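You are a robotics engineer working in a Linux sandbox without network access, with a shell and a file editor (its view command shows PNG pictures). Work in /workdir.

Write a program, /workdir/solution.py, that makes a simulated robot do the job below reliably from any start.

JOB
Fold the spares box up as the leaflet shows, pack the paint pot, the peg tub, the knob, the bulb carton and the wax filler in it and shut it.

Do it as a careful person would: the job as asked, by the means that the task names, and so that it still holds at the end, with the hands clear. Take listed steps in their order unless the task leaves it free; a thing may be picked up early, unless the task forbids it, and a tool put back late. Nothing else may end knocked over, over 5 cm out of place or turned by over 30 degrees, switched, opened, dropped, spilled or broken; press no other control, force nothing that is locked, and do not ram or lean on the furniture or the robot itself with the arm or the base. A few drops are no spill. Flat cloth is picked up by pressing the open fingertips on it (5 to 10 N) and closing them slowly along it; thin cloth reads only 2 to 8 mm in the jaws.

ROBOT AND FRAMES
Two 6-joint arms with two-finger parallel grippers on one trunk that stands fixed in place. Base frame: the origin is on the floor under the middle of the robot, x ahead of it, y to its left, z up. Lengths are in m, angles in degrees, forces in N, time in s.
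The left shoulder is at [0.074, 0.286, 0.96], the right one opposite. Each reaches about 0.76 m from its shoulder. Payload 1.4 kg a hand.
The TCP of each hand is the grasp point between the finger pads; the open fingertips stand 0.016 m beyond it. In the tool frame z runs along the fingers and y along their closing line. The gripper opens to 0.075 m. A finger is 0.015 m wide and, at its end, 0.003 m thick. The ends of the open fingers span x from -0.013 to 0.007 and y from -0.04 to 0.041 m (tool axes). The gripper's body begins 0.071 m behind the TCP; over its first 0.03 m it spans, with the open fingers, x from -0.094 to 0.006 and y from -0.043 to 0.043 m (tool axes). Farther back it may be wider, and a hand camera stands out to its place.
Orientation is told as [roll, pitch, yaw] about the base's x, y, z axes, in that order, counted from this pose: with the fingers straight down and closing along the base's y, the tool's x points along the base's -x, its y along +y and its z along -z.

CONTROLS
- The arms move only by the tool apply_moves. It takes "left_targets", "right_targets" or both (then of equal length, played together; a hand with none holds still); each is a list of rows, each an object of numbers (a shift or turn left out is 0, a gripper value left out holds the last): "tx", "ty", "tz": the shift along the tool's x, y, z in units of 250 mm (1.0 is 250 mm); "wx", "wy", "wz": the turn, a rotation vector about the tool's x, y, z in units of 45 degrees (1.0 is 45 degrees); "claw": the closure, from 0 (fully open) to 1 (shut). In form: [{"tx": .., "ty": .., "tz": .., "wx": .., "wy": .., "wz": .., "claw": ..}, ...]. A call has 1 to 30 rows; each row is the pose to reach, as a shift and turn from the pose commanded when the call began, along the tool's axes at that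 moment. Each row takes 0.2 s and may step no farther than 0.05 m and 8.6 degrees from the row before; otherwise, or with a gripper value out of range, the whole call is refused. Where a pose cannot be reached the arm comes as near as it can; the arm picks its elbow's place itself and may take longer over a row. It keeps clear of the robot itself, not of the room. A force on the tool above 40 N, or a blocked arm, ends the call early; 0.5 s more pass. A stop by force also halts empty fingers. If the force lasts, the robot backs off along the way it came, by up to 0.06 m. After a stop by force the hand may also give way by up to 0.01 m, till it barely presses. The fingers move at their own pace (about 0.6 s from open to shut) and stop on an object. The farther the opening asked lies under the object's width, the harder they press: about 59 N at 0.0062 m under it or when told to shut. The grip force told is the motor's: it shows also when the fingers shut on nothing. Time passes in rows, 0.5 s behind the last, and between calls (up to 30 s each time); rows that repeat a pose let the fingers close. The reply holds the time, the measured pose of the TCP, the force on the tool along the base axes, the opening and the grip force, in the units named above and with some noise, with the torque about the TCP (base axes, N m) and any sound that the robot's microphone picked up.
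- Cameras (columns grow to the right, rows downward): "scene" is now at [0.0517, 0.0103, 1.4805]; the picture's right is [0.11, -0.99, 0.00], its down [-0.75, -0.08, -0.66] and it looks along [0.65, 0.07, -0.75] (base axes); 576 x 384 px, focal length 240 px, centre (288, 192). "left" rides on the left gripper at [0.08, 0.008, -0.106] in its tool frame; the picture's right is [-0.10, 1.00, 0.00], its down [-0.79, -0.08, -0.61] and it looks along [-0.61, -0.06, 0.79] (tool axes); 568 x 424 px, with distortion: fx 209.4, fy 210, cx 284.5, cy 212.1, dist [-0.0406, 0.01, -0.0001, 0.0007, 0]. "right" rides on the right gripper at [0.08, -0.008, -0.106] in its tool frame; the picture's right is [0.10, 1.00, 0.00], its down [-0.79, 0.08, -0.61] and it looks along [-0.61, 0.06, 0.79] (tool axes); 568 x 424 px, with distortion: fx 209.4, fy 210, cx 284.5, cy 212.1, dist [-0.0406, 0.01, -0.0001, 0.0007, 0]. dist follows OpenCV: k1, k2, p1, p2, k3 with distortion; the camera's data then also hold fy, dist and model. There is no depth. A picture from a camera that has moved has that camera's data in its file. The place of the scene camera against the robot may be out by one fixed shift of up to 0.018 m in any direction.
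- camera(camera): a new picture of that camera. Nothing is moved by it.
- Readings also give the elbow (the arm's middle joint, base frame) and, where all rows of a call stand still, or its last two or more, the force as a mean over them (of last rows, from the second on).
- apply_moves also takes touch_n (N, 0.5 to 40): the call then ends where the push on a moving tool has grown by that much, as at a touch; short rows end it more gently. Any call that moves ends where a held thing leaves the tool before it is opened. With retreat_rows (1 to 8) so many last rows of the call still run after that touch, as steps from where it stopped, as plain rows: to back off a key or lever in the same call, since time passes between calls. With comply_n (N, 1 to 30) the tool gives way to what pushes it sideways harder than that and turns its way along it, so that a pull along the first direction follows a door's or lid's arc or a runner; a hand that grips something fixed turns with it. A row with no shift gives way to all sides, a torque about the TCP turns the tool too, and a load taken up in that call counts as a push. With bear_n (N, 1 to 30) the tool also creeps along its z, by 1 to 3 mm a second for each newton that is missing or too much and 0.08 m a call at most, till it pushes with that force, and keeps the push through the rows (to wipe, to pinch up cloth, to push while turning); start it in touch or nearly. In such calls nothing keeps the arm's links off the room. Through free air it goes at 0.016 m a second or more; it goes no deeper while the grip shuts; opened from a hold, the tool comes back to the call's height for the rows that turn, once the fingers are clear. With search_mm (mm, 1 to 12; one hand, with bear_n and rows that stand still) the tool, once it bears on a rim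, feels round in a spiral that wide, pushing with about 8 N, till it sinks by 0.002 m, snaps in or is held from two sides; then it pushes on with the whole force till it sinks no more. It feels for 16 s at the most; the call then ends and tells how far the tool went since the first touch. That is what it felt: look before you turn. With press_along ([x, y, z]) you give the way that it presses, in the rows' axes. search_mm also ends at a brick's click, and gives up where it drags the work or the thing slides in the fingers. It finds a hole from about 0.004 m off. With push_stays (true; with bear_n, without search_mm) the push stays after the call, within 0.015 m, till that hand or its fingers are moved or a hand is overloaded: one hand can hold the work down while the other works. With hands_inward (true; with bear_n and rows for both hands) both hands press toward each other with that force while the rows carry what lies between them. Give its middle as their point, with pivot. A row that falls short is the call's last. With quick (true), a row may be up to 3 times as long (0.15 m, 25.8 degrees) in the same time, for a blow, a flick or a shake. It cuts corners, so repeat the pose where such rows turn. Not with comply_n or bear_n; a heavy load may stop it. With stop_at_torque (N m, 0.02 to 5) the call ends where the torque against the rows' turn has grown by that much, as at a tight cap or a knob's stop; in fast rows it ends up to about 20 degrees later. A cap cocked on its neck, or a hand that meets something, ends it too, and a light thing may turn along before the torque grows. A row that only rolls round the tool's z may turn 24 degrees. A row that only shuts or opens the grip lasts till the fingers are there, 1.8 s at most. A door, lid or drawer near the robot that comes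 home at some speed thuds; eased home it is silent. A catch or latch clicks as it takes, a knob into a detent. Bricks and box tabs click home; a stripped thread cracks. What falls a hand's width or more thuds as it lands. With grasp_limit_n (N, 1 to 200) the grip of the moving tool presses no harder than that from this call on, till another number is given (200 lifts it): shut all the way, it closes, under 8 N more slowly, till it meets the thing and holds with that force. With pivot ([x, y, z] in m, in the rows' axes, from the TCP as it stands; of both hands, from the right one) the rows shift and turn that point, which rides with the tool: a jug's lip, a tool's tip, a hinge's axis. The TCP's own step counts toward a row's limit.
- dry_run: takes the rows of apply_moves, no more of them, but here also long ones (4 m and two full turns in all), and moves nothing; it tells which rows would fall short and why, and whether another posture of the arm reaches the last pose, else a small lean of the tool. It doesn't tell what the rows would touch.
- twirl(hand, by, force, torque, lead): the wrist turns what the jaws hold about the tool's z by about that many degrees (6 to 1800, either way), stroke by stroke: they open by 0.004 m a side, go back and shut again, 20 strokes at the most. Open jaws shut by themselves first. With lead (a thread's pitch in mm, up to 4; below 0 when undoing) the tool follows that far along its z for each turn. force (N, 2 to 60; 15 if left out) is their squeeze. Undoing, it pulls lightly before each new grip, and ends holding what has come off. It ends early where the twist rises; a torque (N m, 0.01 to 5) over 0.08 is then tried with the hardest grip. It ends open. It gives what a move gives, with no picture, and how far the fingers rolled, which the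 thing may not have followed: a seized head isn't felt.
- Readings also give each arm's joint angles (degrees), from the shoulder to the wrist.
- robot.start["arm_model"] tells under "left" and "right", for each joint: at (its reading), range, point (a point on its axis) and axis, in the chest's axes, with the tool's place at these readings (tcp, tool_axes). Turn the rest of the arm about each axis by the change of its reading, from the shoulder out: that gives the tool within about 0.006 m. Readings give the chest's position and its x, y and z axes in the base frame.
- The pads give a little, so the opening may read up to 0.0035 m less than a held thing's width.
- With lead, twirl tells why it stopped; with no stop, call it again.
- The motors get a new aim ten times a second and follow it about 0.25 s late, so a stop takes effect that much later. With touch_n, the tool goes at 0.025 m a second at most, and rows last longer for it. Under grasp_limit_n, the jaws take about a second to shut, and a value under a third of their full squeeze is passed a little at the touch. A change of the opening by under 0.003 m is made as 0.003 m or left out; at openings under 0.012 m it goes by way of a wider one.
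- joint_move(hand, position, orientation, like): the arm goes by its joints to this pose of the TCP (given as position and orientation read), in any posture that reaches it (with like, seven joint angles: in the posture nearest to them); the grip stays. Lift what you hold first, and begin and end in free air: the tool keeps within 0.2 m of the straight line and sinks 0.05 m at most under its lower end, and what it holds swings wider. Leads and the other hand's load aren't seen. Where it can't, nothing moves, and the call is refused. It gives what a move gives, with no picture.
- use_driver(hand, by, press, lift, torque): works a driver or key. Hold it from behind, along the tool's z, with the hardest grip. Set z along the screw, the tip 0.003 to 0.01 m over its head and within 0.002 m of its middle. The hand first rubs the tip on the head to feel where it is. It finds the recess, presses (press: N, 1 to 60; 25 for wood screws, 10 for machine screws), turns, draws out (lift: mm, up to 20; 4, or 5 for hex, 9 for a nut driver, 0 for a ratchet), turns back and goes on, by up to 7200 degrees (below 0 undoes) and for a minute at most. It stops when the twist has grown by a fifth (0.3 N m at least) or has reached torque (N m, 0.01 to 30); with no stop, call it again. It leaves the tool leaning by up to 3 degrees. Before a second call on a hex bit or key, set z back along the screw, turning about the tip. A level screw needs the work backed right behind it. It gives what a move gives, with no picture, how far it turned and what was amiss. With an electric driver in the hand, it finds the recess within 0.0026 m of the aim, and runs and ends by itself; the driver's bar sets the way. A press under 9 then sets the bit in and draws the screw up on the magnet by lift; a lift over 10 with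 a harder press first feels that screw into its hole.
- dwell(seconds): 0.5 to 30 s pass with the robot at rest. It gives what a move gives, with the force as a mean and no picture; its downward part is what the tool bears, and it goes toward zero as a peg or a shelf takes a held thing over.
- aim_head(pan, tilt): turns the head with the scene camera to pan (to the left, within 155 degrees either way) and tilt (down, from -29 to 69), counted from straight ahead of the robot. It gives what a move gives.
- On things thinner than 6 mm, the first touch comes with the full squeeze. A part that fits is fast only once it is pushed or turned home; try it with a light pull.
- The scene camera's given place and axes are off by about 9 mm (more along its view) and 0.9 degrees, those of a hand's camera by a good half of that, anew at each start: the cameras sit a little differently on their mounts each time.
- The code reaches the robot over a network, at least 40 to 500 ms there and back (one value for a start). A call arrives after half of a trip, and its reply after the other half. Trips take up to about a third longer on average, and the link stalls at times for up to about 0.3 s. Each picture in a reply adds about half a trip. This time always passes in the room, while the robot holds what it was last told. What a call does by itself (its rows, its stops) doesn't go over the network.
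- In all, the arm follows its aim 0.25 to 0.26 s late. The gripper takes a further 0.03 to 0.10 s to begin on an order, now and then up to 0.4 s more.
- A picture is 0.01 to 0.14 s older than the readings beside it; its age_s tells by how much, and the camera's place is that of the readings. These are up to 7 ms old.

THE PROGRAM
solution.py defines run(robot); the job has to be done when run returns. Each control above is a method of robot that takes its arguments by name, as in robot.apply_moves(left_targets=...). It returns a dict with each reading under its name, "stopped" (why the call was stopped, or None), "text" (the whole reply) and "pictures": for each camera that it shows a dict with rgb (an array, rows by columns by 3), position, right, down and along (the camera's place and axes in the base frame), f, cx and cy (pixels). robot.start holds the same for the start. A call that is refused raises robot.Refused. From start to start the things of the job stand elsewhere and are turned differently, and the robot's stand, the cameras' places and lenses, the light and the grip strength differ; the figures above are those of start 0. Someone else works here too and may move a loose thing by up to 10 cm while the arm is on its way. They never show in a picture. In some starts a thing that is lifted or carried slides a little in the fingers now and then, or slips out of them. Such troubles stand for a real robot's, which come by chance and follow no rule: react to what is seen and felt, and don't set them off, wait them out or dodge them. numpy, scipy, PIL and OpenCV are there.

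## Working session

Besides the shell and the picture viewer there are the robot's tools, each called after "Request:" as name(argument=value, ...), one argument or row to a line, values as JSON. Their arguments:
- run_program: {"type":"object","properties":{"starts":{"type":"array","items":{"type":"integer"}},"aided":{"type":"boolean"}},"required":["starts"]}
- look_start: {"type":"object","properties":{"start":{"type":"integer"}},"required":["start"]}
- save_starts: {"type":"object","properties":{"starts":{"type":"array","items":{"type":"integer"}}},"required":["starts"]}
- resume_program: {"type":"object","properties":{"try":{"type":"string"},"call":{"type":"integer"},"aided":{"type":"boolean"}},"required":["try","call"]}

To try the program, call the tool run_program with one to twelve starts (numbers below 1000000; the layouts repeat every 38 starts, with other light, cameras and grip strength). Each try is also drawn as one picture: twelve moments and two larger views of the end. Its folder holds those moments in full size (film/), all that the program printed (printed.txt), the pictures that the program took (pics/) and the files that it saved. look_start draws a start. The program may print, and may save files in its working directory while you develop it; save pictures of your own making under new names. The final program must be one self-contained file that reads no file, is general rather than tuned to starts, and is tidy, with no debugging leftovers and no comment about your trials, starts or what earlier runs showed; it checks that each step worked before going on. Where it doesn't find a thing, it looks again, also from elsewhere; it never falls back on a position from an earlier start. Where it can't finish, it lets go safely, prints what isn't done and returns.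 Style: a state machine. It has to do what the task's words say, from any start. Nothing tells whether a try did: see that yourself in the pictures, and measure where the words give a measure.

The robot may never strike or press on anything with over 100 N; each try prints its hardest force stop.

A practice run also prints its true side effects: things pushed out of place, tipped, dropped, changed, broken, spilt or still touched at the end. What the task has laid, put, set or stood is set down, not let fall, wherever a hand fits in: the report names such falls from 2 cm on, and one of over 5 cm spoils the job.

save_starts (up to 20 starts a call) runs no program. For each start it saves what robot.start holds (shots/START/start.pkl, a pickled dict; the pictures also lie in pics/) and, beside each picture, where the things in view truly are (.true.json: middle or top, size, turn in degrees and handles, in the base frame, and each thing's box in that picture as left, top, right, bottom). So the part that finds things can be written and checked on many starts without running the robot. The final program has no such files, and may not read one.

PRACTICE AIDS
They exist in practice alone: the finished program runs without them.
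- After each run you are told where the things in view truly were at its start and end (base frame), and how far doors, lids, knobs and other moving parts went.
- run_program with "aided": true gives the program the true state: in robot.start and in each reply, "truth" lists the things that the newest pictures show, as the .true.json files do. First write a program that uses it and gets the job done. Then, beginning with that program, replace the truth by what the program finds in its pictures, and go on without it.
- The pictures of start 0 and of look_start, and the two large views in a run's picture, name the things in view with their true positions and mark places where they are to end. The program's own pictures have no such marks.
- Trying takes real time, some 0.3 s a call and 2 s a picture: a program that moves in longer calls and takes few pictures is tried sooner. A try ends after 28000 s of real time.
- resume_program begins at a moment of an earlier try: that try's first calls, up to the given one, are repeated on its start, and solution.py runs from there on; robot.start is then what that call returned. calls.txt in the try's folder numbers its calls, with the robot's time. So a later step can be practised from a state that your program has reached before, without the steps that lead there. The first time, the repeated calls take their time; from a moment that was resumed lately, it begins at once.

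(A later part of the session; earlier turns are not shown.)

Request:
run_program(
  starts=[168,169,170,171,172,173,174,177,179,180,181,183],
  aided=false,
)

```text
start 168: the program ran to its end; ended at 1855 s after 917 calls; force stops 0; side effects: none; picture: runs/104_start168/film.png
truly, at the start (base frame, m): spares box middle [0.311, -0.02, 0.741], turned -85.0 degrees; paint pot middle [0.392, -0.35, 0.77], turned 90.0 degrees; spares box inside top [0.312, -0.02, 0.743], turned -85.0 degrees; peg tub middle [0.414, -0.266, 0.765], turned 90.0 degrees; knob middle [0.479, -0.35, 0.766], turned 90.0 degrees; bulb carton middle [0.509, -0.268, 0.768], turned 98.0 degrees; wax filler middle [0.582, -0.331, 0.762], turned 85.0 degrees; spares box front wall middle [0.211, -0.028, 0.741], turned to -0.0 degrees (shut 90.0, open 0.0); spares box wall top middle [0.184, -0.03, 0.741], turned to -0.0 degrees (shut 90.0, open 0.0); spares box inner wall middle [0.158, -0.033, 0.741], turned to -0.0 degrees (shut 90.0, open 0.0); spares box left side middle [0.3, 0.11, 0.741], turned to 0.0 degrees (shut 90.0, open 0.0); spares box left front ear middle [0.198, 0.101, 0.741], turned to -0.0 degrees (shut 90.0, open 0.0); spares box back wall middle [0.411, -0.012, 0.741], turned to -0.0 degrees (shut 90.0, open 0.0); spares box right front ear middle [0.219, -0.158, 0.741], turned to -0.0 degrees (shut 90.0, open 0.0); spares box right side middle [0.321, -0.15, 0.741], turned to 0.0 degrees (shut 90.0, open 0.0); spares box left back ear middle [0.399, 0.118, 0.741], turned to 0.0 degrees (shut 90.0, open 0.0)
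truly, at the end (base frame, m): spares board middle [0.484, -0.308, 0.746], turned 90.0 degrees
truly, parts that move: spares box front wall turns from 90 (shut) to 0 (open) degrees: -0 at the start, -0 to 90.8 on the way, 89.4 at the end; spares box wall top turns from 90 (shut) to 0 (open) degrees: -0 at the start, -0 to 98.6 on the way, 82.3 at the end; spares box inner wall turns from 90 (shut) to 0 (open) degrees: -0 at the start, -0 to 109.9 on the way, 96.8 at the end; spares box left side turns from 90 (shut) to 0 (open) degrees: 0 at the start, 0 to 135 on the way, 89.7 at the end; spares box left front ear turns from 90 (shut) to 0 (open) degrees: -0 at the start, -1 to 138.6 on the way, 89.6 at the end; spares box back wall turns from 90 (shut) to 0 (open) degrees: -0 at the start, -1.4 to 90.5 on the way, 87.5 at the end; spares box right front ear turns from 90 (shut) to 0 (open) degrees: -0 at the start, -1.1 to 139.3 on the way, 89.6 at the end; spares box right side turns from 90 (shut) to 0 (open) degrees: 0 at the start, 0 to 135.1 on the way, 89.7 at the end

start 169: the program ran to its end; ended at 1990 s after 915 calls; force stops 0; side effects: none; picture: runs/104_start169/film.png
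truly, at the start (base frame, m): spares box middle [0.432, 0.04, 0.741], turned -111.0 degrees; paint pot middle [0.482, -0.215, 0.77], turned -7.0 degrees; spares box inside top [0.434, 0.039, 0.743], turned -111.0 degrees; peg tub middle [0.562, -0.247, 0.765], turned -7.0 degrees; knob middle [0.471, -0.301, 0.766], turned -7.0 degrees; bulb carton middle [0.548, -0.341, 0.768], turned 1.0 degrees; wax filler middle [0.477, -0.406, 0.762], turned -12.0 degrees; spares box right front ear middle [0.29, -0.045, 0.741], turned to -0.0 degrees (shut 90.0, open 0.0); spares box inner wall middle [0.289, 0.095, 0.741], turned to 0.0 degrees (shut 90.0, open 0.0); spares box wall top middle [0.313, 0.085, 0.741], turned to -0.0 degrees (shut 90.0, open 0.0); spares box front wall middle [0.339, 0.076, 0.741], turned to -0.0 degrees (shut 90.0, open 0.0); spares box right side middle [0.386, -0.082, 0.741], turned to 0.0 degrees (shut 90.0, open 0.0); spares board middle [0.512, -0.311, 0.746], turned -7.0 degrees; spares box left front ear middle [0.383, 0.198, 0.741], turned to -0.0 degrees (shut 90.0, open 0.0); spares box right back ear middle [0.479, -0.117, 0.741], turned to 0.0 degrees (shut 90.0, open 0.0); spares box left side middle [0.479, 0.161, 0.741], turned to 0.0 degrees (shut 90.0, open 0.0)
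truly, at the end (base frame, m): spares box inside top [0.482, 0.008, 0.743], turned -110.0 degrees; spares board middle [0.512, -0.311, 0.746], turned -7.0 degrees
truly, parts that move: spares box right front ear turns from 90 (shut) to 0 (open) degrees: -0 at the start, -1.3 to 137.7 on the way, 89.6 at the end; spares box inner wall turns from 90 (shut) to 0 (open) degrees: 0 at the start, 0 to 110.9 on the way, 97.4 at the end; spares box wall top turns from 90 (shut) to 0 (open) degrees: -0 at the start, -0 to 98.6 on the way, 81.6 at the end; spares box front wall turns from 90 (shut) to 0 (open) degrees: -0 at the start, -0 to 90.8 on the way, 89.4 at the end; spares box right side turns from 90 (shut) to 0 (open) degrees: 0 at the start, -0.1 to 135.3 on the way, 89.7 at the end; spares box left front ear turns from 90 (shut) to 0 (open) degrees: -0 at the start, -1.3 to 138.2 on the way, 89.6 at the end; spares box right back ear turns from 90 (shut) to 0 (open) degrees: 0 at the start, -3.9 to 138.9 on the way, 90 at the end; spares box left side turns from 90 (shut) to 0 (open) degrees: 0 at the start, 0 to 135.3 on the way, 89.7 at the end

start 170: the program ran to its end; ended at 1814 s after 880 calls; force stops 0; side effects: none; picture: runs/104_start170/film.png
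truly, at the start (base frame, m): spares box middle [0.366, 0.2, 0.741], turned -85.0 degrees; paint pot middle [0.489, -0.122, 0.77], turned 36.0 degrees; spares box inside top [0.368, 0.201, 0.743], turned -85.0 degrees; peg tub middle [0.57, -0.091, 0.765], turned 36.0 degrees; knob middle [0.541, -0.193, 0.766], turned 36.0 degrees; bulb carton middle [0.624, -0.168, 0.768], turned 44.0 degrees; wax filler middle [0.617, -0.264, 0.762], turned 31.0 degrees; spares box right front ear middle [0.276, 0.061, 0.741], turned to -0.0 degrees (shut 90.0, open 0.0); spares box wall top middle [0.239, 0.189, 0.741], turned to -0.0 degrees (shut 90.0, open 0.0); spares box front wall middle [0.266, 0.191, 0.741], turned to -0.0 degrees (shut 90.0, open 0.0); spares box inner wall middle [0.213, 0.186, 0.741], turned to -0.0 degrees (shut 90.0, open 0.0); spares box right side middle [0.378, 0.071, 0.741], turned to 0.0 degrees (shut 90.0, open 0.0); spares box right back ear middle [0.477, 0.08, 0.741], turned to 0.0 degrees (shut 90.0, open 0.0); spares box left front ear middle [0.252, 0.32, 0.741], turned to -0.0 degrees (shut 90.0, open 0.0); spares box back wall middle [0.466, 0.21, 0.741], turned to -0.0 degrees (shut 90.0, open 0.0); spares box left side middle [0.354, 0.33, 0.741], turned to 0.0 degrees (shut 90.0, open 0.0)
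truly, at the end (base frame, m): spares box inside top [0.468, 0.106, 0.743], turned -62.0 degrees; spares box left side middle [0.417, 0.2, 0.765], turned to 89.6 degrees (shut 90.0, open 0.0); spares box left lid wing middle [0.423, 0.199, 0.768], turned to 87.8 degrees (shut 90.0, open 0.0)
truly, parts that move: spares box right front ear turns from 90 (shut) to 0 (open) degrees: -0 at the start, -1.6 to 138.2 on the way, 89.6 at the end; spares box wall top turns from 90 (shut) to 0 (open) degrees: -0 at the start, -0 to 98.6 on the way, 81.9 at the end; spares box front wall turns from 90 (shut) to 0 (open) degrees: -0 at the start, -0 to 91 on the way, 89.4 at the end; spares box inner wall turns from 90 (shut) to 0 (open) degrees: -0 at the start, -0 to 109.2 on the way, 97.2 at the end; spares box right side turns from 90 (shut) to 0 (open) degrees: 0 at the start, 0 to 135.5 on the way, 89.6 at the end; spares box right back ear turns from 90 (shut) to 0 (open) degrees: 0 at the start, -3 to 138.5 on the way, 85.4 at the end; spares box left front ear turns from 90 (shut) to 0 (open) degrees: -0 at the start, -1.6 to 137.8 on the way, 89.6 at the end; spares box back wall turns from 90 (shut) to 0 (open) degrees: -0 at the start, -0.2 to 90.5 on the way, 87.4 at the end

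start 171: the program ran to its end; ended at 1938 s after 984 calls; force stops 0; side effects: none; picture: runs/104_start171/film.png
truly, at the start (base frame, m): spares box middle [0.338, 0.176, 0.741], turned -81.0 degrees; paint pot middle [0.496, -0.002, 0.77], turned 11.0 degrees; spares box inside top [0.339, 0.176, 0.743], turned -81.0 degrees; peg tub middle [0.583, -0.007, 0.765], turned 11.0 degrees; knob middle [0.513, -0.087, 0.766], turned 11.0 degrees; bulb carton middle [0.599, -0.1, 0.768], turned 19.0 degrees; wax filler middle [0.553, -0.184, 0.762], turned 6.0 degrees; spares box front wall middle [0.239, 0.16, 0.741], turned to -0.0 degrees (shut 90.0, open 0.0); spares box wall top middle [0.212, 0.156, 0.741], turned to -0.0 degrees (shut 90.0, open 0.0); spares box inner wall middle [0.186, 0.152, 0.741], turned to -0.0 degrees (shut 90.0, open 0.0); spares box right side middle [0.358, 0.047, 0.741], turned to 0.0 degrees (shut 90.0, open 0.0); spares box right front ear middle [0.256, 0.031, 0.741], turned to -0.0 degrees (shut 90.0, open 0.0); spares box back wall middle [0.437, 0.191, 0.741], turned to -0.0 degrees (shut 90.0, open 0.0); spares box left side middle [0.318, 0.304, 0.741], turned to 0.0 degrees (shut 90.0, open 0.0); spares box left front ear middle [0.216, 0.288, 0.741], turned to -0.0 degrees (shut 90.0, open 0.0); spares box right back ear middle [0.456, 0.062, 0.741], turned to 0.0 degrees (shut 90.0, open 0.0)
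truly, at the end (base frame, m): spares box middle [0.375, 0.154, 0.741], turned -69.0 degrees; paint pot middle [0.396, 0.221, 0.761], turned 75.0 degrees; spares box inside top [0.377, 0.155, 0.743], turned -69.0 degrees; peg tub middle [0.522, -0.037, 0.765], turned 11.0 degrees; knob middle [0.447, 0.11, 0.757], turned 9.0 degrees; bulb carton middle [0.372, 0.169, 0.759], turned 21.0 degrees; wax filler middle [0.382, 0.093, 0.753], turned 21.0 degrees; spares box left lid wing middle [0.486, 0.306, 0.834], turned to 86.9 degrees (shut 90.0, open 0.0); spares box left side middle [0.337, 0.254, 0.765], turned to 89.5 degrees (shut 90.0, open 0.0); spares box left back ear middle [0.417, 0.256, 0.765], turned to 85.5 degrees (shut 90.0, open 0.0); spares box lid flap middle [0.577, 0.23, 0.882], turned to 68.7 degrees (shut 90.0, open 0.0); spares box wall top middle [0.306, 0.128, 0.789], turned to 79.3 degrees (shut 90.0, open 0.0); spares box lid middle [0.531, 0.213, 0.818], turned to -0.3 degrees (shut 90.0, open 0.0); spares box inner wall middle [0.31, 0.129, 0.767], turned to 99.6 degrees (shut 90.0, open 0.0); spares box front wall middle [0.303, 0.127, 0.765], turned to 89.5 degrees (shut 90.0, open 0.0); spares box back wall middle [0.464, 0.188, 0.757], turned to 40.4 degrees (shut 90.0, open 0.0)
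truly, parts that move: spares box front wall turns from 90 (shut) to 0 (open) degrees: -0 at the start, -0 to 91.1 on the way, 89.5 at the end; spares box wall top turns from 90 (shut) to 0 (open) degrees: -0 at the start, -0 to 98 on the way, 79.3 at the end; spares box inner wall turns from 90 (shut) to 0 (open) degrees: -0 at the start, -0 to 110.4 on the way, 99.6 at the end; spares box right side turns from 90 (shut) to 0 (open) degrees: 0 at the start, 0 to 134.9 on the way, 88.8 at the end; spares box right front ear turns from 90 (shut) to 0 (open) degrees: -0 at the start, -0.9 to 138.2 on the way, 89.6 at the end; spares box back wall turns from 90 (shut) to 0 (open) degrees: -0 at the start, -2 to 65.4 on the way, 40.4 at the end; spares box left side turns from 90 (shut) to 0 (open) degrees: 0 at the start, -0.1 to 136.2 on the way, 89.5 at the end; spares box left front ear turns from 90 (shut) to 0 (open) degrees: -0 at the start, -2.5 to 138.4 on the way, 89.6 at the end

start 172: the program ran to its end; ended at 878 s after 227 calls; force stops 0; side effects: none; picture: runs/104_start172/film.png
truly, at the start (base frame, m): spares box middle [0.278, 0.117, 0.741], turned -47.0 degrees; paint pot middle [0.479, -0.109, 0.77], turned 113.0 degrees; spares box inside top [0.28, 0.118, 0.743], turned -47.0 degrees; peg tub middle [0.466, -0.023, 0.765], turned 113.0 degrees; knob middle [0.559, -0.074, 0.766], turned 113.0 degrees; bulb carton middle [0.554, 0.013, 0.768], turned 121.0 degrees; wax filler middle [0.646, -0.015, 0.762], turned 108.0 degrees; spares box back wall middle [0.352, 0.185, 0.741], turned to -0.0 degrees (shut 90.0, open 0.0); spares box right front ear middle [0.292, -0.048, 0.741], turned to -0.0 degrees (shut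 90.0, open 0.0); spares box right side middle [0.367, 0.022, 0.741], turned to 0.0 degrees (shut 90.0, open 0.0); spares box front wall middle [0.205, 0.049, 0.741], turned to -0.0 degrees (shut 90.0, open 0.0); spares box right back ear middle [0.44, 0.09, 0.741], turned to 0.0 degrees (shut 90.0, open 0.0); spares box left side middle [0.19, 0.212, 0.741], turned to 0.0 degrees (shut 90.0, open 0.0); spares box left back ear middle [0.263, 0.28, 0.741], turned to 0.0 degrees (shut 90.0, open 0.0); spares box inner wall middle [0.166, 0.012, 0.741], turned to -0.0 degrees (shut 90.0, open 0.0); spares box wall top middle [0.185, 0.03, 0.741], turned to -0.0 degrees (shut 90.0, open 0.0)
truly, at the end (base frame, m): spares box middle [0.301, 0.111, 0.742], turned -46.0 degrees; paint pot middle [0.483, -0.112, 0.77], turned 114.0 degrees; spares box inside top [0.302, 0.112, 0.743], turned -46.0 degrees; peg tub middle [0.469, -0.026, 0.765], turned 114.0 degrees; knob middle [0.563, -0.076, 0.766], turned 114.0 degrees; bulb carton middle [0.556, 0.011, 0.768], turned 122.0 degrees; wax filler middle [0.648, -0.016, 0.762], turned 109.0 degrees; box leaflet middle [0.263, 0.668, 0.873], turned -50.0 degrees; spares box left lid wing middle [0.359, 0.335, 0.742], turned to 0.0 degrees (shut 90.0, open 0.0); spares box left back ear middle [0.281, 0.274, 0.742], turned to -0.0 degrees (shut 90.0, open 0.0); spares box left side middle [0.21, 0.204, 0.742], turned to -0.0 degrees (shut 90.0, open 0.0); spares box lid middle [0.44, 0.248, 0.742], turned to 0.0 degrees (shut 90.0, open 0.0); spares box lid flap middle [0.505, 0.311, 0.742], turned to -0.0 degrees (shut 90.0, open 0.0); spares box back wall middle [0.373, 0.181, 0.742], turned to -0.0 degrees (shut 90.0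, open 0.0)
truly, parts that move: spares box back wall turns from 90 (shut) to 0 (open) degrees: -0 at the start, -0 to -0 on the way, -0 at the end; spares box right front ear turns from 90 (shut) to 0 (open) degrees: -0 at the start, -0 to -0 on the way, 0 at the end; spares box right side turns from 90 (shut) to 0 (open) degrees: 0 at the start, 0 to 0 on the way, -0 at the end; spares box front wall turns from 90 (shut) to 0 (open) degrees: -0 at the start, -0 to -0 on the way, -0 at the end; spares box right back ear turns from 90 (shut) to 0 (open) degrees: 0 at the start, 0 to 0.7 on the way, 0.7 at the end; spares box left side turns from 90 (shut) to 0 (open) degrees: 0 at the start, 0 to 0 on the way, -0 at the end; spares box left back ear turns from 90 (shut) to 0 (open) degrees: 0 at the start, 0 to 0 on the way, -0 at the end; spares box inner wall turns from 90 (shut) to 0 (open) degrees: -0 at the start, -0 to -0 on the way, -0 at the end

start 173: the program ran to its end; ended at 1993 s after 897 calls; force stops 0; side effects: none; picture: runs/104_start173/film.png
truly, at the start (base frame, m): spares box middle [0.387, 0.06, 0.741], turned -71.0 degrees; paint pot middle [0.515, -0.149, 0.77], turned 6.0 degrees; spares box inside top [0.388, 0.061, 0.743], turned -71.0 degrees; peg tub middle [0.601, -0.162, 0.765], turned 6.0 degrees; knob middle [0.525, -0.236, 0.766], turned 6.0 degrees; bulb carton middle [0.609, -0.257, 0.768], turned 14.0 degrees; wax filler middle [0.556, -0.336, 0.762], turned 1.0 degrees; spares box wall top middle [0.267, 0.019, 0.741], turned to -0.0 degrees (shut 90.0, open 0.0); spares box inner wall middle [0.242, 0.01, 0.741], turned to 0.0 degrees (shut 90.0, open 0.0); spares box front wall middle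 [0.292, 0.028, 0.741], turned to -0.0 degrees (shut 90.0, open 0.0); spares box right front ear middle [0.332, -0.096, 0.741], turned to -0.0 degrees (shut 90.0, open 0.0); spares box left front ear middle [0.248, 0.15, 0.741], turned to -0.0 degrees (shut 90.0, open 0.0); spares box right side middle [0.429, -0.063, 0.741], turned to 0.0 degrees (shut 90.0, open 0.0); spares board middle [0.567, -0.236, 0.746], turned 6.0 degrees; spares box left side middle [0.344, 0.183, 0.741], turned to 0.0 degrees (shut 90.0, open 0.0); spares box back wall middle [0.482, 0.093, 0.741], turned to -0.0 degrees (shut 90.0, open 0.0)
truly, at the end (base frame, m): spares box left lid wing middle [0.392, 0.192, 0.768], turned to 87.7 degrees (shut 90.0, open 0.0); spares box left side middle [0.386, 0.192, 0.765], turned to 89.5 degrees (shut 90.0, open 0.0)
truly, parts that move: spares box wall top turns from 90 (shut) to 0 (open) degrees: -0 at the start, -0 to 98.8 on the way, 82.6 at the end; spares box inner wall turns from 90 (shut) to 0 (open) degrees: 0 at the start, 0 to 109.9 on the way, 96.4 at the end; spares box front wall turns from 90 (shut) to 0 (open) degrees: -0 at the start, -0 to 90.9 on the way, 89.4 at the end; spares box right front ear turns from 90 (shut) to 0 (open) degrees: -0 at the start, -1.1 to 138.6 on the way, 89.6 at the end; spares box left front ear turns from 90 (shut) to 0 (open) degrees: -0 at the start, -1.4 to 138.5 on the way, 89.6 at the end; spares box right side turns from 90 (shut) to 0 (open) degrees: 0 at the start, 0 to 135.1 on the way, 89.6 at the end; spares box left side turns from 90 (shut) to 0 (open) degrees: 0 at the start, 0 to 135.3 on the way, 89.5 at the end; spares box back wall turns from 90 (shut) to 0 (open) degrees: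 -0 at the start, -1.4 to 90.5 on the way, 87.4 at the end

start 174: the program ran to its end; ended at 2503 s after 1065 calls; force stops 0; side effects: none; picture: runs/104_start174/film.png
truly, at the start (base frame, m): spares box middle [0.334, 0.183, 0.741], turned -85.0 degrees; paint pot middle [0.474, -0.173, 0.77], turned 112.0 degrees; spares box inside top [0.335, 0.183, 0.743], turned -85.0 degrees; peg tub middle [0.463, -0.087, 0.765], turned 112.0 degrees; knob middle [0.554, -0.141, 0.766], turned 112.0 degrees; bulb carton middle [0.552, -0.054, 0.768], turned 120.0 degrees; wax filler middle [0.643, -0.084, 0.762], turned 107.0 degrees; spares box right side middle [0.345, 0.053, 0.741], turned to 0.0 degrees (shut 90.0, open 0.0); spares box front wall middle [0.234, 0.174, 0.741], turned to -0.0 degrees (shut 90.0, open 0.0); spares box right front ear middle [0.242, 0.045, 0.741], turned to -0.0 degrees (shut 90.0, open 0.0); spares box wall top middle [0.207, 0.172, 0.741], turned to -0.0 degrees (shut 90.0, open 0.0); spares box inner wall middle [0.181, 0.17, 0.741], turned to 0.0 degrees (shut 90.0, open 0.0); spares box back wall middle [0.434, 0.191, 0.741], turned to -0.0 degrees (shut 90.0, open 0.0); spares box right back ear middle [0.444, 0.062, 0.741], turned to 0.0 degrees (shut 90.0, open 0.0); spares box left side middle [0.323, 0.313, 0.741], turned to 0.0 degrees (shut 90.0, open 0.0); spares box left front ear middle [0.221, 0.304, 0.741], turned to -0.0 degrees (shut 90.0, open 0.0)
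truly, at the end (base frame, m): spares box inside top [0.386, 0.092, 0.743], turned -49.0 degrees; spares box left lid wing middle [0.322, 0.172, 0.767], turned to 87.8 degrees (shut 90.0, open 0.0); spares box left back ear middle [0.388, 0.2, 0.765], turned to 89.4 degrees (shut 90.0, open 0.0); spares box left side middle [0.315, 0.172, 0.765], turned to 89.7 degrees (shut 90.0, open 0.0)
truly, parts that move: spares box right side turns from 90 (shut) to 0 (open) degrees: 0 at the start, -0.1 to 134.9 on the way, 89.7 at the end; spares box front wall turns from 90 (shut) to 0 (open) degrees: -0 at the start, -0 to 90.9 on the way, 89.4 at the end; spares box right front ear turns from 90 (shut) to 0 (open) degrees: -0 at the start, -0.9 to 138.2 on the way, 89.6 at the end; spares box wall top turns from 90 (shut) to 0 (open) degrees: -0 at the start, -0 to 98.3 on the way, 83.7 at the end; spares box inner wall turns from 90 (shut) to 0 (open) degrees: 0 at the start, 0 to 110.1 on the way, 95.4 at the end; spares box back wall turns from 90 (shut) to 0 (open) degrees: -0 at the start, -0.3 to 90.5 on the way, 87.5 at the end; spares box right back ear turns from 90 (shut) to 0 (open) degrees: 0 at the start, -2.9 to 138.9 on the way, 86 at the end; spares box left side turns from 90 (shut) to 0 (open) degrees: 0 at the start, -0.1 to 135.6 on the way, 89.7 at the end

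start 177: the program ran to its end; ended at 2367 s after 1117 calls; force stops 0; side effects: none; picture: runs/104_start177/film.png
truly, at the start (base frame, m): spares box middle [0.307, 0.136, 0.741], turned -114.0 degrees; paint pot middle [0.641, -0.214, 0.77], turned -96.0 degrees; spares box inside top [0.309, 0.136, 0.743], turned -114.0 degrees; peg tub middle [0.611, -0.295, 0.765], turned -96.0 degrees; knob middle [0.555, -0.205, 0.766], turned -96.0 degrees; bulb carton middle [0.517, -0.283, 0.768], turned -88.0 degrees; wax filler middle [0.45, -0.214, 0.762], turned -101.0 degrees; spares box right side middle [0.255, 0.017, 0.741], turned to 0.0 degrees (shut 90.0, open 0.0); spares box right back ear middle [0.346, -0.023, 0.741], turned to 0.0 degrees (shut 90.0, open 0.0); spares box right front ear middle [0.161, 0.059, 0.741], turned to -0.0 degrees (shut 90.0, open 0.0); spares box back wall middle [0.399, 0.096, 0.741], turned to -0.0 degrees (shut 90.0, open 0.0); spares box front wall middle [0.216, 0.177, 0.741], turned to -0.0 degrees (shut 90.0, open 0.0); spares box wall top middle [0.191, 0.188, 0.741], turned to -0.0 degrees (shut 90.0, open 0.0); spares box inner wall middle [0.167, 0.198, 0.741], turned to -0.0 degrees (shut 90.0, open 0.0); spares box right lid wing middle [0.44, -0.054, 0.741], turned to 0.0 degrees (shut 90.0, open 0.0); spares box lid middle [0.486, 0.057, 0.741], turned to 0.0 degrees (shut 90.0, open 0.0)
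truly, at the end (base frame, m): spares box middle [0.394, 0.012, 0.741], turned -136.0 degrees; paint pot middle [0.425, 0.003, 0.761], turned -57.0 degrees; spares box inside top [0.395, 0.011, 0.743], turned -136.0 degrees; peg tub middle [0.378, 0.063, 0.763], turned 132.0 degrees; knob middle [0.465, -0.004, 0.757], turned -126.0 degrees; bulb carton middle [0.441, 0.058, 0.759], turned -46.0 degrees; wax filler middle [0.376, -0.015, 0.753], turned -56.0 degrees; spares box right lid wing middle [0.431, -0.177, 0.829], turned to 87.0 degrees (shut 90.0, open 0.0)
truly, parts that move: spares box right side turns from 90 (shut) to 0 (open) degrees: 0 at the start, -0.1 to 135.2 on the way, 88.7 at the end; spares box right back ear turns from 90 (shut) to 0 (open) degrees: 0 at the start, -2.2 to 138.4 on the way, 84 at the end; spares box right front ear turns from 90 (shut) to 0 (open) degrees: -0 at the start, -1.2 to 139 on the way, 89.6 at the end; spares box back wall turns from 90 (shut) to 0 (open) degrees: -0 at the start, -1.8 to 90.5 on the way, 37.2 at the end; spares box front wall turns from 90 (shut) to 0 (open) degrees: -0 at the start, -0 to 91 on the way, 89.5 at the end; spares box wall top turns from 90 (shut) to 0 (open) degrees: -0 at the start, -0 to 98.7 on the way, 78.4 at the end; spares box inner wall turns from 90 (shut) to 0 (open) degrees: -0 at the start, -0 to 110.2 on the way, 100.5 at the end; spares box right lid wing turns from 90 (shut) to 0 (open) degrees: 0 at the start, 0 to 147.2 on the way, 87 at the end

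start 179: the program ran to its end; ended at 1831 s after 931 calls; force stops 0; side effects: none; picture: runs/104_start179/film.png
truly, at the start (base frame, m): spares box middle [0.409, 0.165, 0.741], turned -98.0 degrees; paint pot middle [0.459, -0.171, 0.77], turned 43.0 degrees; spares box inside top [0.411, 0.165, 0.743], turned -98.0 degrees; peg tub middle [0.536, -0.13, 0.765], turned 43.0 degrees; knob middle [0.518, -0.234, 0.766], turned 43.0 degrees; bulb carton middle [0.599, -0.201, 0.768], turned 51.0 degrees; wax filler middle [0.603, -0.296, 0.762], turned 38.0 degrees; spares box right front ear middle [0.29, 0.051, 0.741], turned to -0.0 degrees (shut 90.0, open 0.0); spares box front wall middle [0.31, 0.179, 0.741], turned to -0.0 degrees (shut 90.0, open 0.0); spares box wall top middle [0.284, 0.183, 0.741], turned to -0.0 degrees (shut 90.0, open 0.0); spares box inner wall middle [0.257, 0.187, 0.741], turned to 0.0 degrees (shut 90.0, open 0.0); spares box right side middle [0.391, 0.036, 0.741], turned to 0.0 degrees (shut 90.0, open 0.0); spares box right back ear middle [0.49, 0.022, 0.741], turned to 0.0 degrees (shut 90.0, open 0.0); spares box back wall middle [0.509, 0.151, 0.741], turned to -0.0 degrees (shut 90.0, open 0.0); spares box left front ear middle [0.327, 0.308, 0.741], turned to -0.0 degrees (shut 90.0, open 0.0); spares box left side middle [0.428, 0.294, 0.741], turned to 0.0 degrees (shut 90.0, open 0.0)
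truly, at the end (base frame, m): spares box left side middle [0.4, 0.18, 0.765], turned to 89.6 degrees (shut 90.0, open 0.0); spares box left lid wing middle [0.406, 0.18, 0.768], turned to 87.8 degrees (shut 90.0, open 0.0)
truly, parts that move: spares box right front ear turns from 90 (shut) to 0 (open) degrees: -0 at the start, -1.3 to 139.3 on the way, 89.6 at the end; spares box front wall turns from 90 (shut) to 0 (open) degrees: -0 at the start, -0 to 91.1 on the way, 89.5 at the end; spares box wall top turns from 90 (shut) to 0 (open) degrees: -0 at the start, -0 to 98.5 on the way, 80.4 at the end; spares box inner wall turns from 90 (shut) to 0 (open) degrees: 0 at the start, 0 to 111.7 on the way, 98.6 at the end; spares box right side turns from 90 (shut) to 0 (open) degrees: 0 at the start, 0 to 135.2 on the way, 89.6 at the end; spares box right back ear turns from 90 (shut) to 0 (open) degrees: 0 at the start, -3.4 to 138.7 on the way, 85.9 at the end; spares box back wall turns from 90 (shut) to 0 (open) degrees: -0 at the start, -1.6 to 90.5 on the way, 87.4 at the end; spares box left front ear turns from 90 (shut) to 0 (open) degrees: -0 at the start, -0.8 to 138.1 on the way, 89.6 at the end

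start 180: the program ran to its end; ended at 2445 s after 1206 calls; force stops 0; side effects: none; picture: runs/104_start180/film.png
truly, at the start (base frame, m): spares box middle [0.328, 0.154, 0.741], turned -84.0 degrees; paint pot middle [0.542, -0.065, 0.77], turned -29.0 degrees; spares box inside top [0.329, 0.154, 0.743], turned -84.0 degrees; peg tub middle [0.604, -0.126, 0.765], turned -29.0 degrees; knob middle [0.499, -0.141, 0.766], turned -29.0 degrees; bulb carton middle [0.555, -0.208, 0.768], turned -21.0 degrees; wax filler middle [0.466, -0.241, 0.762], turned -34.0 degrees; spares box front wall middle [0.228, 0.144, 0.741], turned to -0.0 degrees (shut 90.0, open 0.0); spares box right side middle [0.34, 0.025, 0.741], turned to 0.0 degrees (shut 90.0, open 0.0); spares box wall top middle [0.201, 0.142, 0.741], turned to -0.0 degrees (shut 90.0, open 0.0); spares box back wall middle [0.427, 0.164, 0.741], turned to -0.0 degrees (shut 90.0, open 0.0); spares box right front ear middle [0.238, 0.015, 0.741], turned to -0.0 degrees (shut 90.0, open 0.0); spares box inner wall middle [0.175, 0.139, 0.741], turned to -0.0 degrees (shut 90.0, open 0.0); spares box right back ear middle [0.44, 0.035, 0.741], turned to 0.0 degrees (shut 90.0, open 0.0); spares box left side middle [0.315, 0.284, 0.741], turned to 0.0 degrees (shut 90.0, open 0.0); spares board middle [0.533, -0.166, 0.746], turned -29.0 degrees
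truly, at the end (base frame, m): spares box middle [0.45, 0.148, 0.741], turned -58.0 degrees; paint pot middle [0.446, 0.198, 0.761], turned -61.0 degrees; spares box inside top [0.451, 0.149, 0.743], turned -58.0 degrees; peg tub middle [0.461, 0.092, 0.756], turned 50.0 degrees; knob middle [0.502, 0.114, 0.757], turned 43.0 degrees; bulb carton middle [0.419, 0.154, 0.759], turned 119.0 degrees; wax filler middle [0.454, 0.127, 0.753], turned 32.0 degrees; spares box left lid wing middle [0.5, 0.306, 0.849], turned to 73.2 degrees (shut 90.0, open 0.0); spares box left side middle [0.393, 0.24, 0.765], turned to 88.6 degrees (shut 90.0, open 0.0); spares box lid flap middle [0.582, 0.231, 0.918], turned to 69.5 degrees (shut 90.0, open 0.0); spares box left back ear middle [0.471, 0.257, 0.766], turned to 85.0 degrees (shut 90.0, open 0.0); spares box lid middle [0.569, 0.222, 0.84], turned to 20.9 degrees (shut 90.0, open 0.0)
truly, parts that move: spares box front wall turns from 90 (shut) to 0 (open) degrees: -0 at the start, -0 to 91 on the way, 89.5 at the end; spares box right side turns from 90 (shut) to 0 (open) degrees: 0 at the start, 0 to 135.5 on the way, 88.7 at the end; spares box wall top turns from 90 (shut) to 0 (open) degrees: -0 at the start, -0 to 98.6 on the way, 79.8 at the end; spares box back wall turns from 90 (shut) to 0 (open) degrees: -0 at the start, -0.1 to 90.6 on the way, 44.5 at the end; spares box right front ear turns from 90 (shut) to 0 (open) degrees: -0 at the start, -1.6 to 139 on the way, 89.6 at the end; spares box inner wall turns from 90 (shut) to 0 (open) degrees: -0 at the start, -0 to 108.4 on the way, 99.2 at the end; spares box right back ear turns from 90 (shut) to 0 (open) degrees: 0 at the start, -4.7 to 138.3 on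 the way, 85.1 at the end; spares box left side turns from 90 (shut) to 0 (open) degrees: 0 at the start, -0.1 to 135.4 on the way, 88.6 at the end

start 181: the program ran to its end; ended at 1665 s after 837 calls; force stops 0; side effects: none; picture: runs/104_start181/film.png
truly, at the start (base frame, m): spares box middle [0.387, 0.06, 0.741], turned -80.0 degrees; paint pot middle [0.624, -0.329, 0.77], turned -141.0 degrees; spares box inside top [0.389, 0.06, 0.743], turned -80.0 degrees; peg tub middle [0.545, -0.364, 0.765], turned -141.0 degrees; knob middle [0.57, -0.261, 0.766], turned -141.0 degrees; bulb carton middle [0.487, -0.289, 0.768], turned -133.0 degrees; wax filler middle [0.489, -0.193, 0.762], turned -146.0 degrees; spares box wall top middle [0.262, 0.038, 0.741], turned to -0.0 degrees (shut 90.0, open 0.0); spares box front wall middle [0.288, 0.042, 0.741], turned to -0.0 degrees (shut 90.0, open 0.0); spares box inner wall middle [0.236, 0.033, 0.741], turned to 0.0 degrees (shut 90.0, open 0.0); spares box right front ear middle [0.309, -0.086, 0.741], turned to -0.0 degrees (shut 90.0, open 0.0); spares box right side middle [0.41, -0.068, 0.741], turned to 0.0 degrees (shut 90.0, open 0.0); spares box left front ear middle [0.263, 0.17, 0.741], turned to -0.0 degrees (shut 90.0, open 0.0); spares box left side middle [0.364, 0.188, 0.741], turned to 0.0 degrees (shut 90.0, open 0.0); spares box back wall middle [0.486, 0.078, 0.741], turned to -0.0 degrees (shut 90.0, open 0.0); spares box right back ear middle [0.508, -0.05, 0.741], turned to 0.0 degrees (shut 90.0, open 0.0)
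truly, at the end (base frame, m): spares box inside top [0.462, 0.073, 0.743], turned -56.0 degrees; spares box left side middle [0.401, 0.16, 0.765], turned to 89.8 degrees (shut 90.0, open 0.0); spares box left lid wing middle [0.407, 0.16, 0.767], turned to 87.8 degrees (shut 90.0, open 0.0); spares board middle [0.534, -0.284, 0.746], turned -141.0 degrees
truly, parts that move: spares box wall top turns from 90 (shut) to 0 (open) degrees: -0 at the start, -0 to 98.4 on the way, 82.9 at the end; spares box front wall turns from 90 (shut) to 0 (open) degrees: -0 at the start, -0 to 91 on the way, 89.4 at the end; spares box inner wall turns from 90 (shut) to 0 (open) degrees: 0 at the start, 0 to 109.4 on the way, 96.1 at the end; spares box right front ear turns from 90 (shut) to 0 (open) degrees: -0 at the start, -1.4 to 138.5 on the way, 89.6 at the end; spares box right side turns from 90 (shut) to 0 (open) degrees: 0 at the start, 0 to 135.3 on the way, 89.7 at the end; spares box left front ear turns from 90 (shut) to 0 (open) degrees: -0 at the start, -1.4 to 138.5 on the way, 89.6 at the end; spares box left side turns from 90 (shut) to 0 (open) degrees: 0 at the start, 0 to 135.2 on the way, 89.8 at the end; spares box back wall turns from 90 (shut) to 0 (open) degrees: -0 at the start, -0.1 to 90.5 on the way, 87.5 at the end

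start 183: the program ran to its end; ended at 1895 s after 921 calls; force stops 0; side effects: none; picture: runs/104_start183/film.png
truly, at the start (base frame, m): spares box middle [0.332, 0.071, 0.741], turned -109.0 degrees; paint pot middle [0.531, -0.229, 0.77], turned -103.0 degrees; spares box inside top [0.334, 0.071, 0.743], turned -109.0 degrees; peg tub middle [0.491, -0.306, 0.765], turned -103.0 degrees; knob middle [0.446, -0.21, 0.766], turned -103.0 degrees; bulb carton middle [0.399, -0.283, 0.768], turned -95.0 degrees; wax filler middle [0.341, -0.206, 0.762], turned -108.0 degrees; spares box front wall middle [0.237, 0.104, 0.741], turned to -0.0 degrees (shut 90.0, open 0.0); spares box wall top middle [0.212, 0.113, 0.741], turned to -0.0 degrees (shut 90.0, open 0.0); spares box right side middle [0.29, -0.052, 0.741], turned to 0.0 degrees (shut 90.0, open 0.0); spares box right front ear middle [0.193, -0.018, 0.741], turned to -0.0 degrees (shut 90.0, open 0.0); spares box inner wall middle [0.187, 0.121, 0.741], turned to -0.0 degrees (shut 90.0, open 0.0); spares board middle [0.432, -0.249, 0.746], turned -103.0 degrees; spares box back wall middle [0.427, 0.039, 0.741], turned to -0.0 degrees (shut 90.0, open 0.0); spares box right back ear middle [0.384, -0.084, 0.741], turned to 0.0 degrees (shut 90.0, open 0.0); spares box left side middle [0.374, 0.195, 0.741], turned to 0.0 degrees (shut 90.0, open 0.0)
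truly, at the end (base frame, m): peg tub middle [0.301, -0.04, 0.753], turned -56.0 degrees; spares board middle [0.432, -0.249, 0.746], turned -103.0 degrees; spares box left side middle [0.421, 0.212, 0.765], turned to 89.6 degrees (shut 90.0, open 0.0); spares box left lid wing middle [0.427, 0.211, 0.768], turned to 87.7 degrees (shut 90.0, open 0.0)
truly, parts that move: spares box front wall turns from 90 (shut) to 0 (open) degrees: -0 at the start, -0 to 90.8 on the way, 89.5 at the end; spares box wall top turns from 90 (shut) to 0 (open) degrees: -0 at the start, -0 to 98.5 on the way, 81.2 at the end; spares box right side turns from 90 (shut) to 0 (open) degrees: 0 at the start, -0.1 to 134.9 on the way, 89.6 at the end; spares box right front ear turns from 90 (shut) to 0 (open) degrees: -0 at the start, -0.9 to 138.2 on the way, 89.6 at the end; spares box inner wall turns from 90 (shut) to 0 (open) degrees: -0 at the start, -0 to 108.7 on the way, 97.9 at the end; spares box back wall turns from 90 (shut) to 0 (open) degrees: -0 at the start, -0.1 to 90.5 on the way, 87.4 at the end; spares box right back ear turns from 90 (shut) to 0 (open) degrees: 0 at the start, -4.7 to 138.6 on the way, 85.8 at the end; spares box left side turns from 90 (shut) to 0 (open) degrees: 0 at the start, -0.1 to 135.5 on the way, 89.6 at the end
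```

```bash
cd /workdir; dev/sm 104 | cut -c1-700
```

```text
168: RS LS LS LBE RFE LFE RBE FW IW RW TK LW LW+ RW+ BW P P P P P LID PR Done: the box is folded, packed and shut. END #917 t=1855 cpu=121
169: LS RS RS LFE RFE LBE RBE FW IW TK LW RW RW+ LW+ BW P P P P P LID PR Done: the box is folded, packed and shut. END #915 t=1989 cpu=110
170: LS RS RS LFE LBE RFE RBE FW IW LW TK RW RW+ BW P P P P P LID PR Done: the box is folded, packed and shut. END #880 t=1814 cpu=107
171: RS LS LS RFE LFE LBE RBE FW IW TK LW RW RW+ BW P P P [jaws missed peg tub] P P P P P P P P P P P P P P P P P P P P give_up Not done: packing, shutting END #984 t=1938 cpu=146
172: [no hand can slide box] [no hand can slide box] [no hand can slide box] [no hand can slide box] [no hand can slide box] [no hand can slide box] [no hand can slide box] [no hand can slide box] [no hand can slide box] [no hand can slide box] [no hand can slide box] [no hand can slide box] [no hand can slide box] [no hand can slide box] [no hand can slide box] [no hand can slide box] [no hand can slide box] give_up Not done: left side, right side, left front ear, left back ear, right front ear, right back ear, front wall, i END #227 t=878 cpu=366
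173: RS LS LS LBE RFE LFE RBE FW IW TK LW RW RW+ LW+ BW P P P P P [jaws missed wax filler] P P LID PR Done: the box is folded, packed and shut. END #897 t=1993 cpu=100
174: LS RS RS LBE LFE RFE RBE FW IW TK LW RW RW+ LW+ BW P P P P P [jaws missed wax filler] P P LID PR PR PR PR PR Done: the box is folded, packed and shut. END #1065 t=2502 cpu=144
177: LS RS RS LFE LBE RFE RBE FW IW TK LW RW LW+ RW+ BW P P P P [right arm was stopped: stopped in row 12 (right hand): th] P [jaws missed peg tub] P [a move was stopped: stopped in row 6 (right hand): held t] P P [jaws missed paint pot] BW P P P P P P P P P P P P P P P [jaws missed peg tub] P P give_up Not done: packing, shutting END #1117 t=2367 cpu=144
179: LS [right hand has slipped off card] LS RS RS LFE RFE LBE RBE FW IW TK LW RW RW+ BW P P P P P P LID PR Done: the box is folded, packed and shut. END #931 t=1831 cpu=109
180: LS RS RS LFE RFE LBE RBE FW IW LW TK RW RW+ BW P P [a move was stopped: stopped in row 5 (left hand): held th] P P P P P LID [card does not give way] LID [card does not give way] LID [card does not give way] LID [card does not give way] LID [card does not give way] LID [card does not give way] LID [card does not give way] LID [a move was stopped: out of reach] LID [card does not give way] LID give_up Not done: left lid wing further, shutting END #1206 t=2445 cpu=137
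181: LS RS RS LBE LFE RFE RBE FW IW RW LW TK LW+ RW+ BW P P P P P LID PR Done: the box is folded, packed and shut. END #837 t=1665 cpu=94
183: LS RS RS LFE RFE LBE RBE FW IW RW TK LW RW+ BW P P P P P LID PR Done: the box is folded, packed and shut. END #921 t=1894 cpu=122
```

```bash
cd /workdir; ls; ls runs 2>/dev/null | tail -20; wc -l src/*; cat dev/lg; cat dev/pic | head -40
```

```text
dev
log.txt
pics
runs
shots
solution.py
src
src_089
src_097
src_104
start0
tmp
100_start136
100_start139
100_start141
100_start142
100_start143
101_start128
102_start128
103_start128
104_start168
104_start169
104_start170
104_start171
104_start172
104_start173
104_start174
104_start177
104_start179
104_start180
104_start181
104_start183
   279 src/1_geometry.py
   147 src/2_box.py
   392 src/3_vision.py
   115 src/3b_spares.py
   252 src/4_rig.py
   319 src/5_plan.py
   137 src/5b_packplan.py
   474 src/6_folds.py
   232 src/7_performer.py
   135 src/8_packer.py
   251 src/9_job.py
  2733 total
#!/bin/bash
for d in runs/$1*; do echo "--- $d"; sed -n "${2:-1},${3:-\$}p" $d/log.txt; done
#!/usr/bin/env python3
"""dev/pic RUN calls(a-b,c) [cam] [mont args] -> montage of the pictures of those calls"""
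import sys,glob,os,subprocess,shutil
d=sorted(glob.glob('/workdir/runs/'+sys.argv[1]+'*'))[0]; L=[l.split() for l in open(d+'/piclist.txt')]; F=[f for f in sorted(glob.glob(d+'/pics/*.png'),key=lambda f:int(os.path.basename(f).split('_')[0])) if '/000_' not in f][-len(L):]
R=[(int(p.split('-')[0]),int(p.split('-')[-1])) for p in sys.argv[2].split(',')]; a=sys.argv[3:]; cam=a.pop(0) if a and not a[0].startswith('-') else ''
out=[]; os.makedirs('/tmp/pp',exist_ok=True)
for (n,c),f in zip(L,F):
    if any(x<=int(n)<=y for x,y in R) and cam in c: out.append('/tmp/pp/c%s_%s.png'%(n,c)); shutil.copy(f,out[-1])
subprocess.run(['python3','/workdir/dev/mont.py']+out+a)
```

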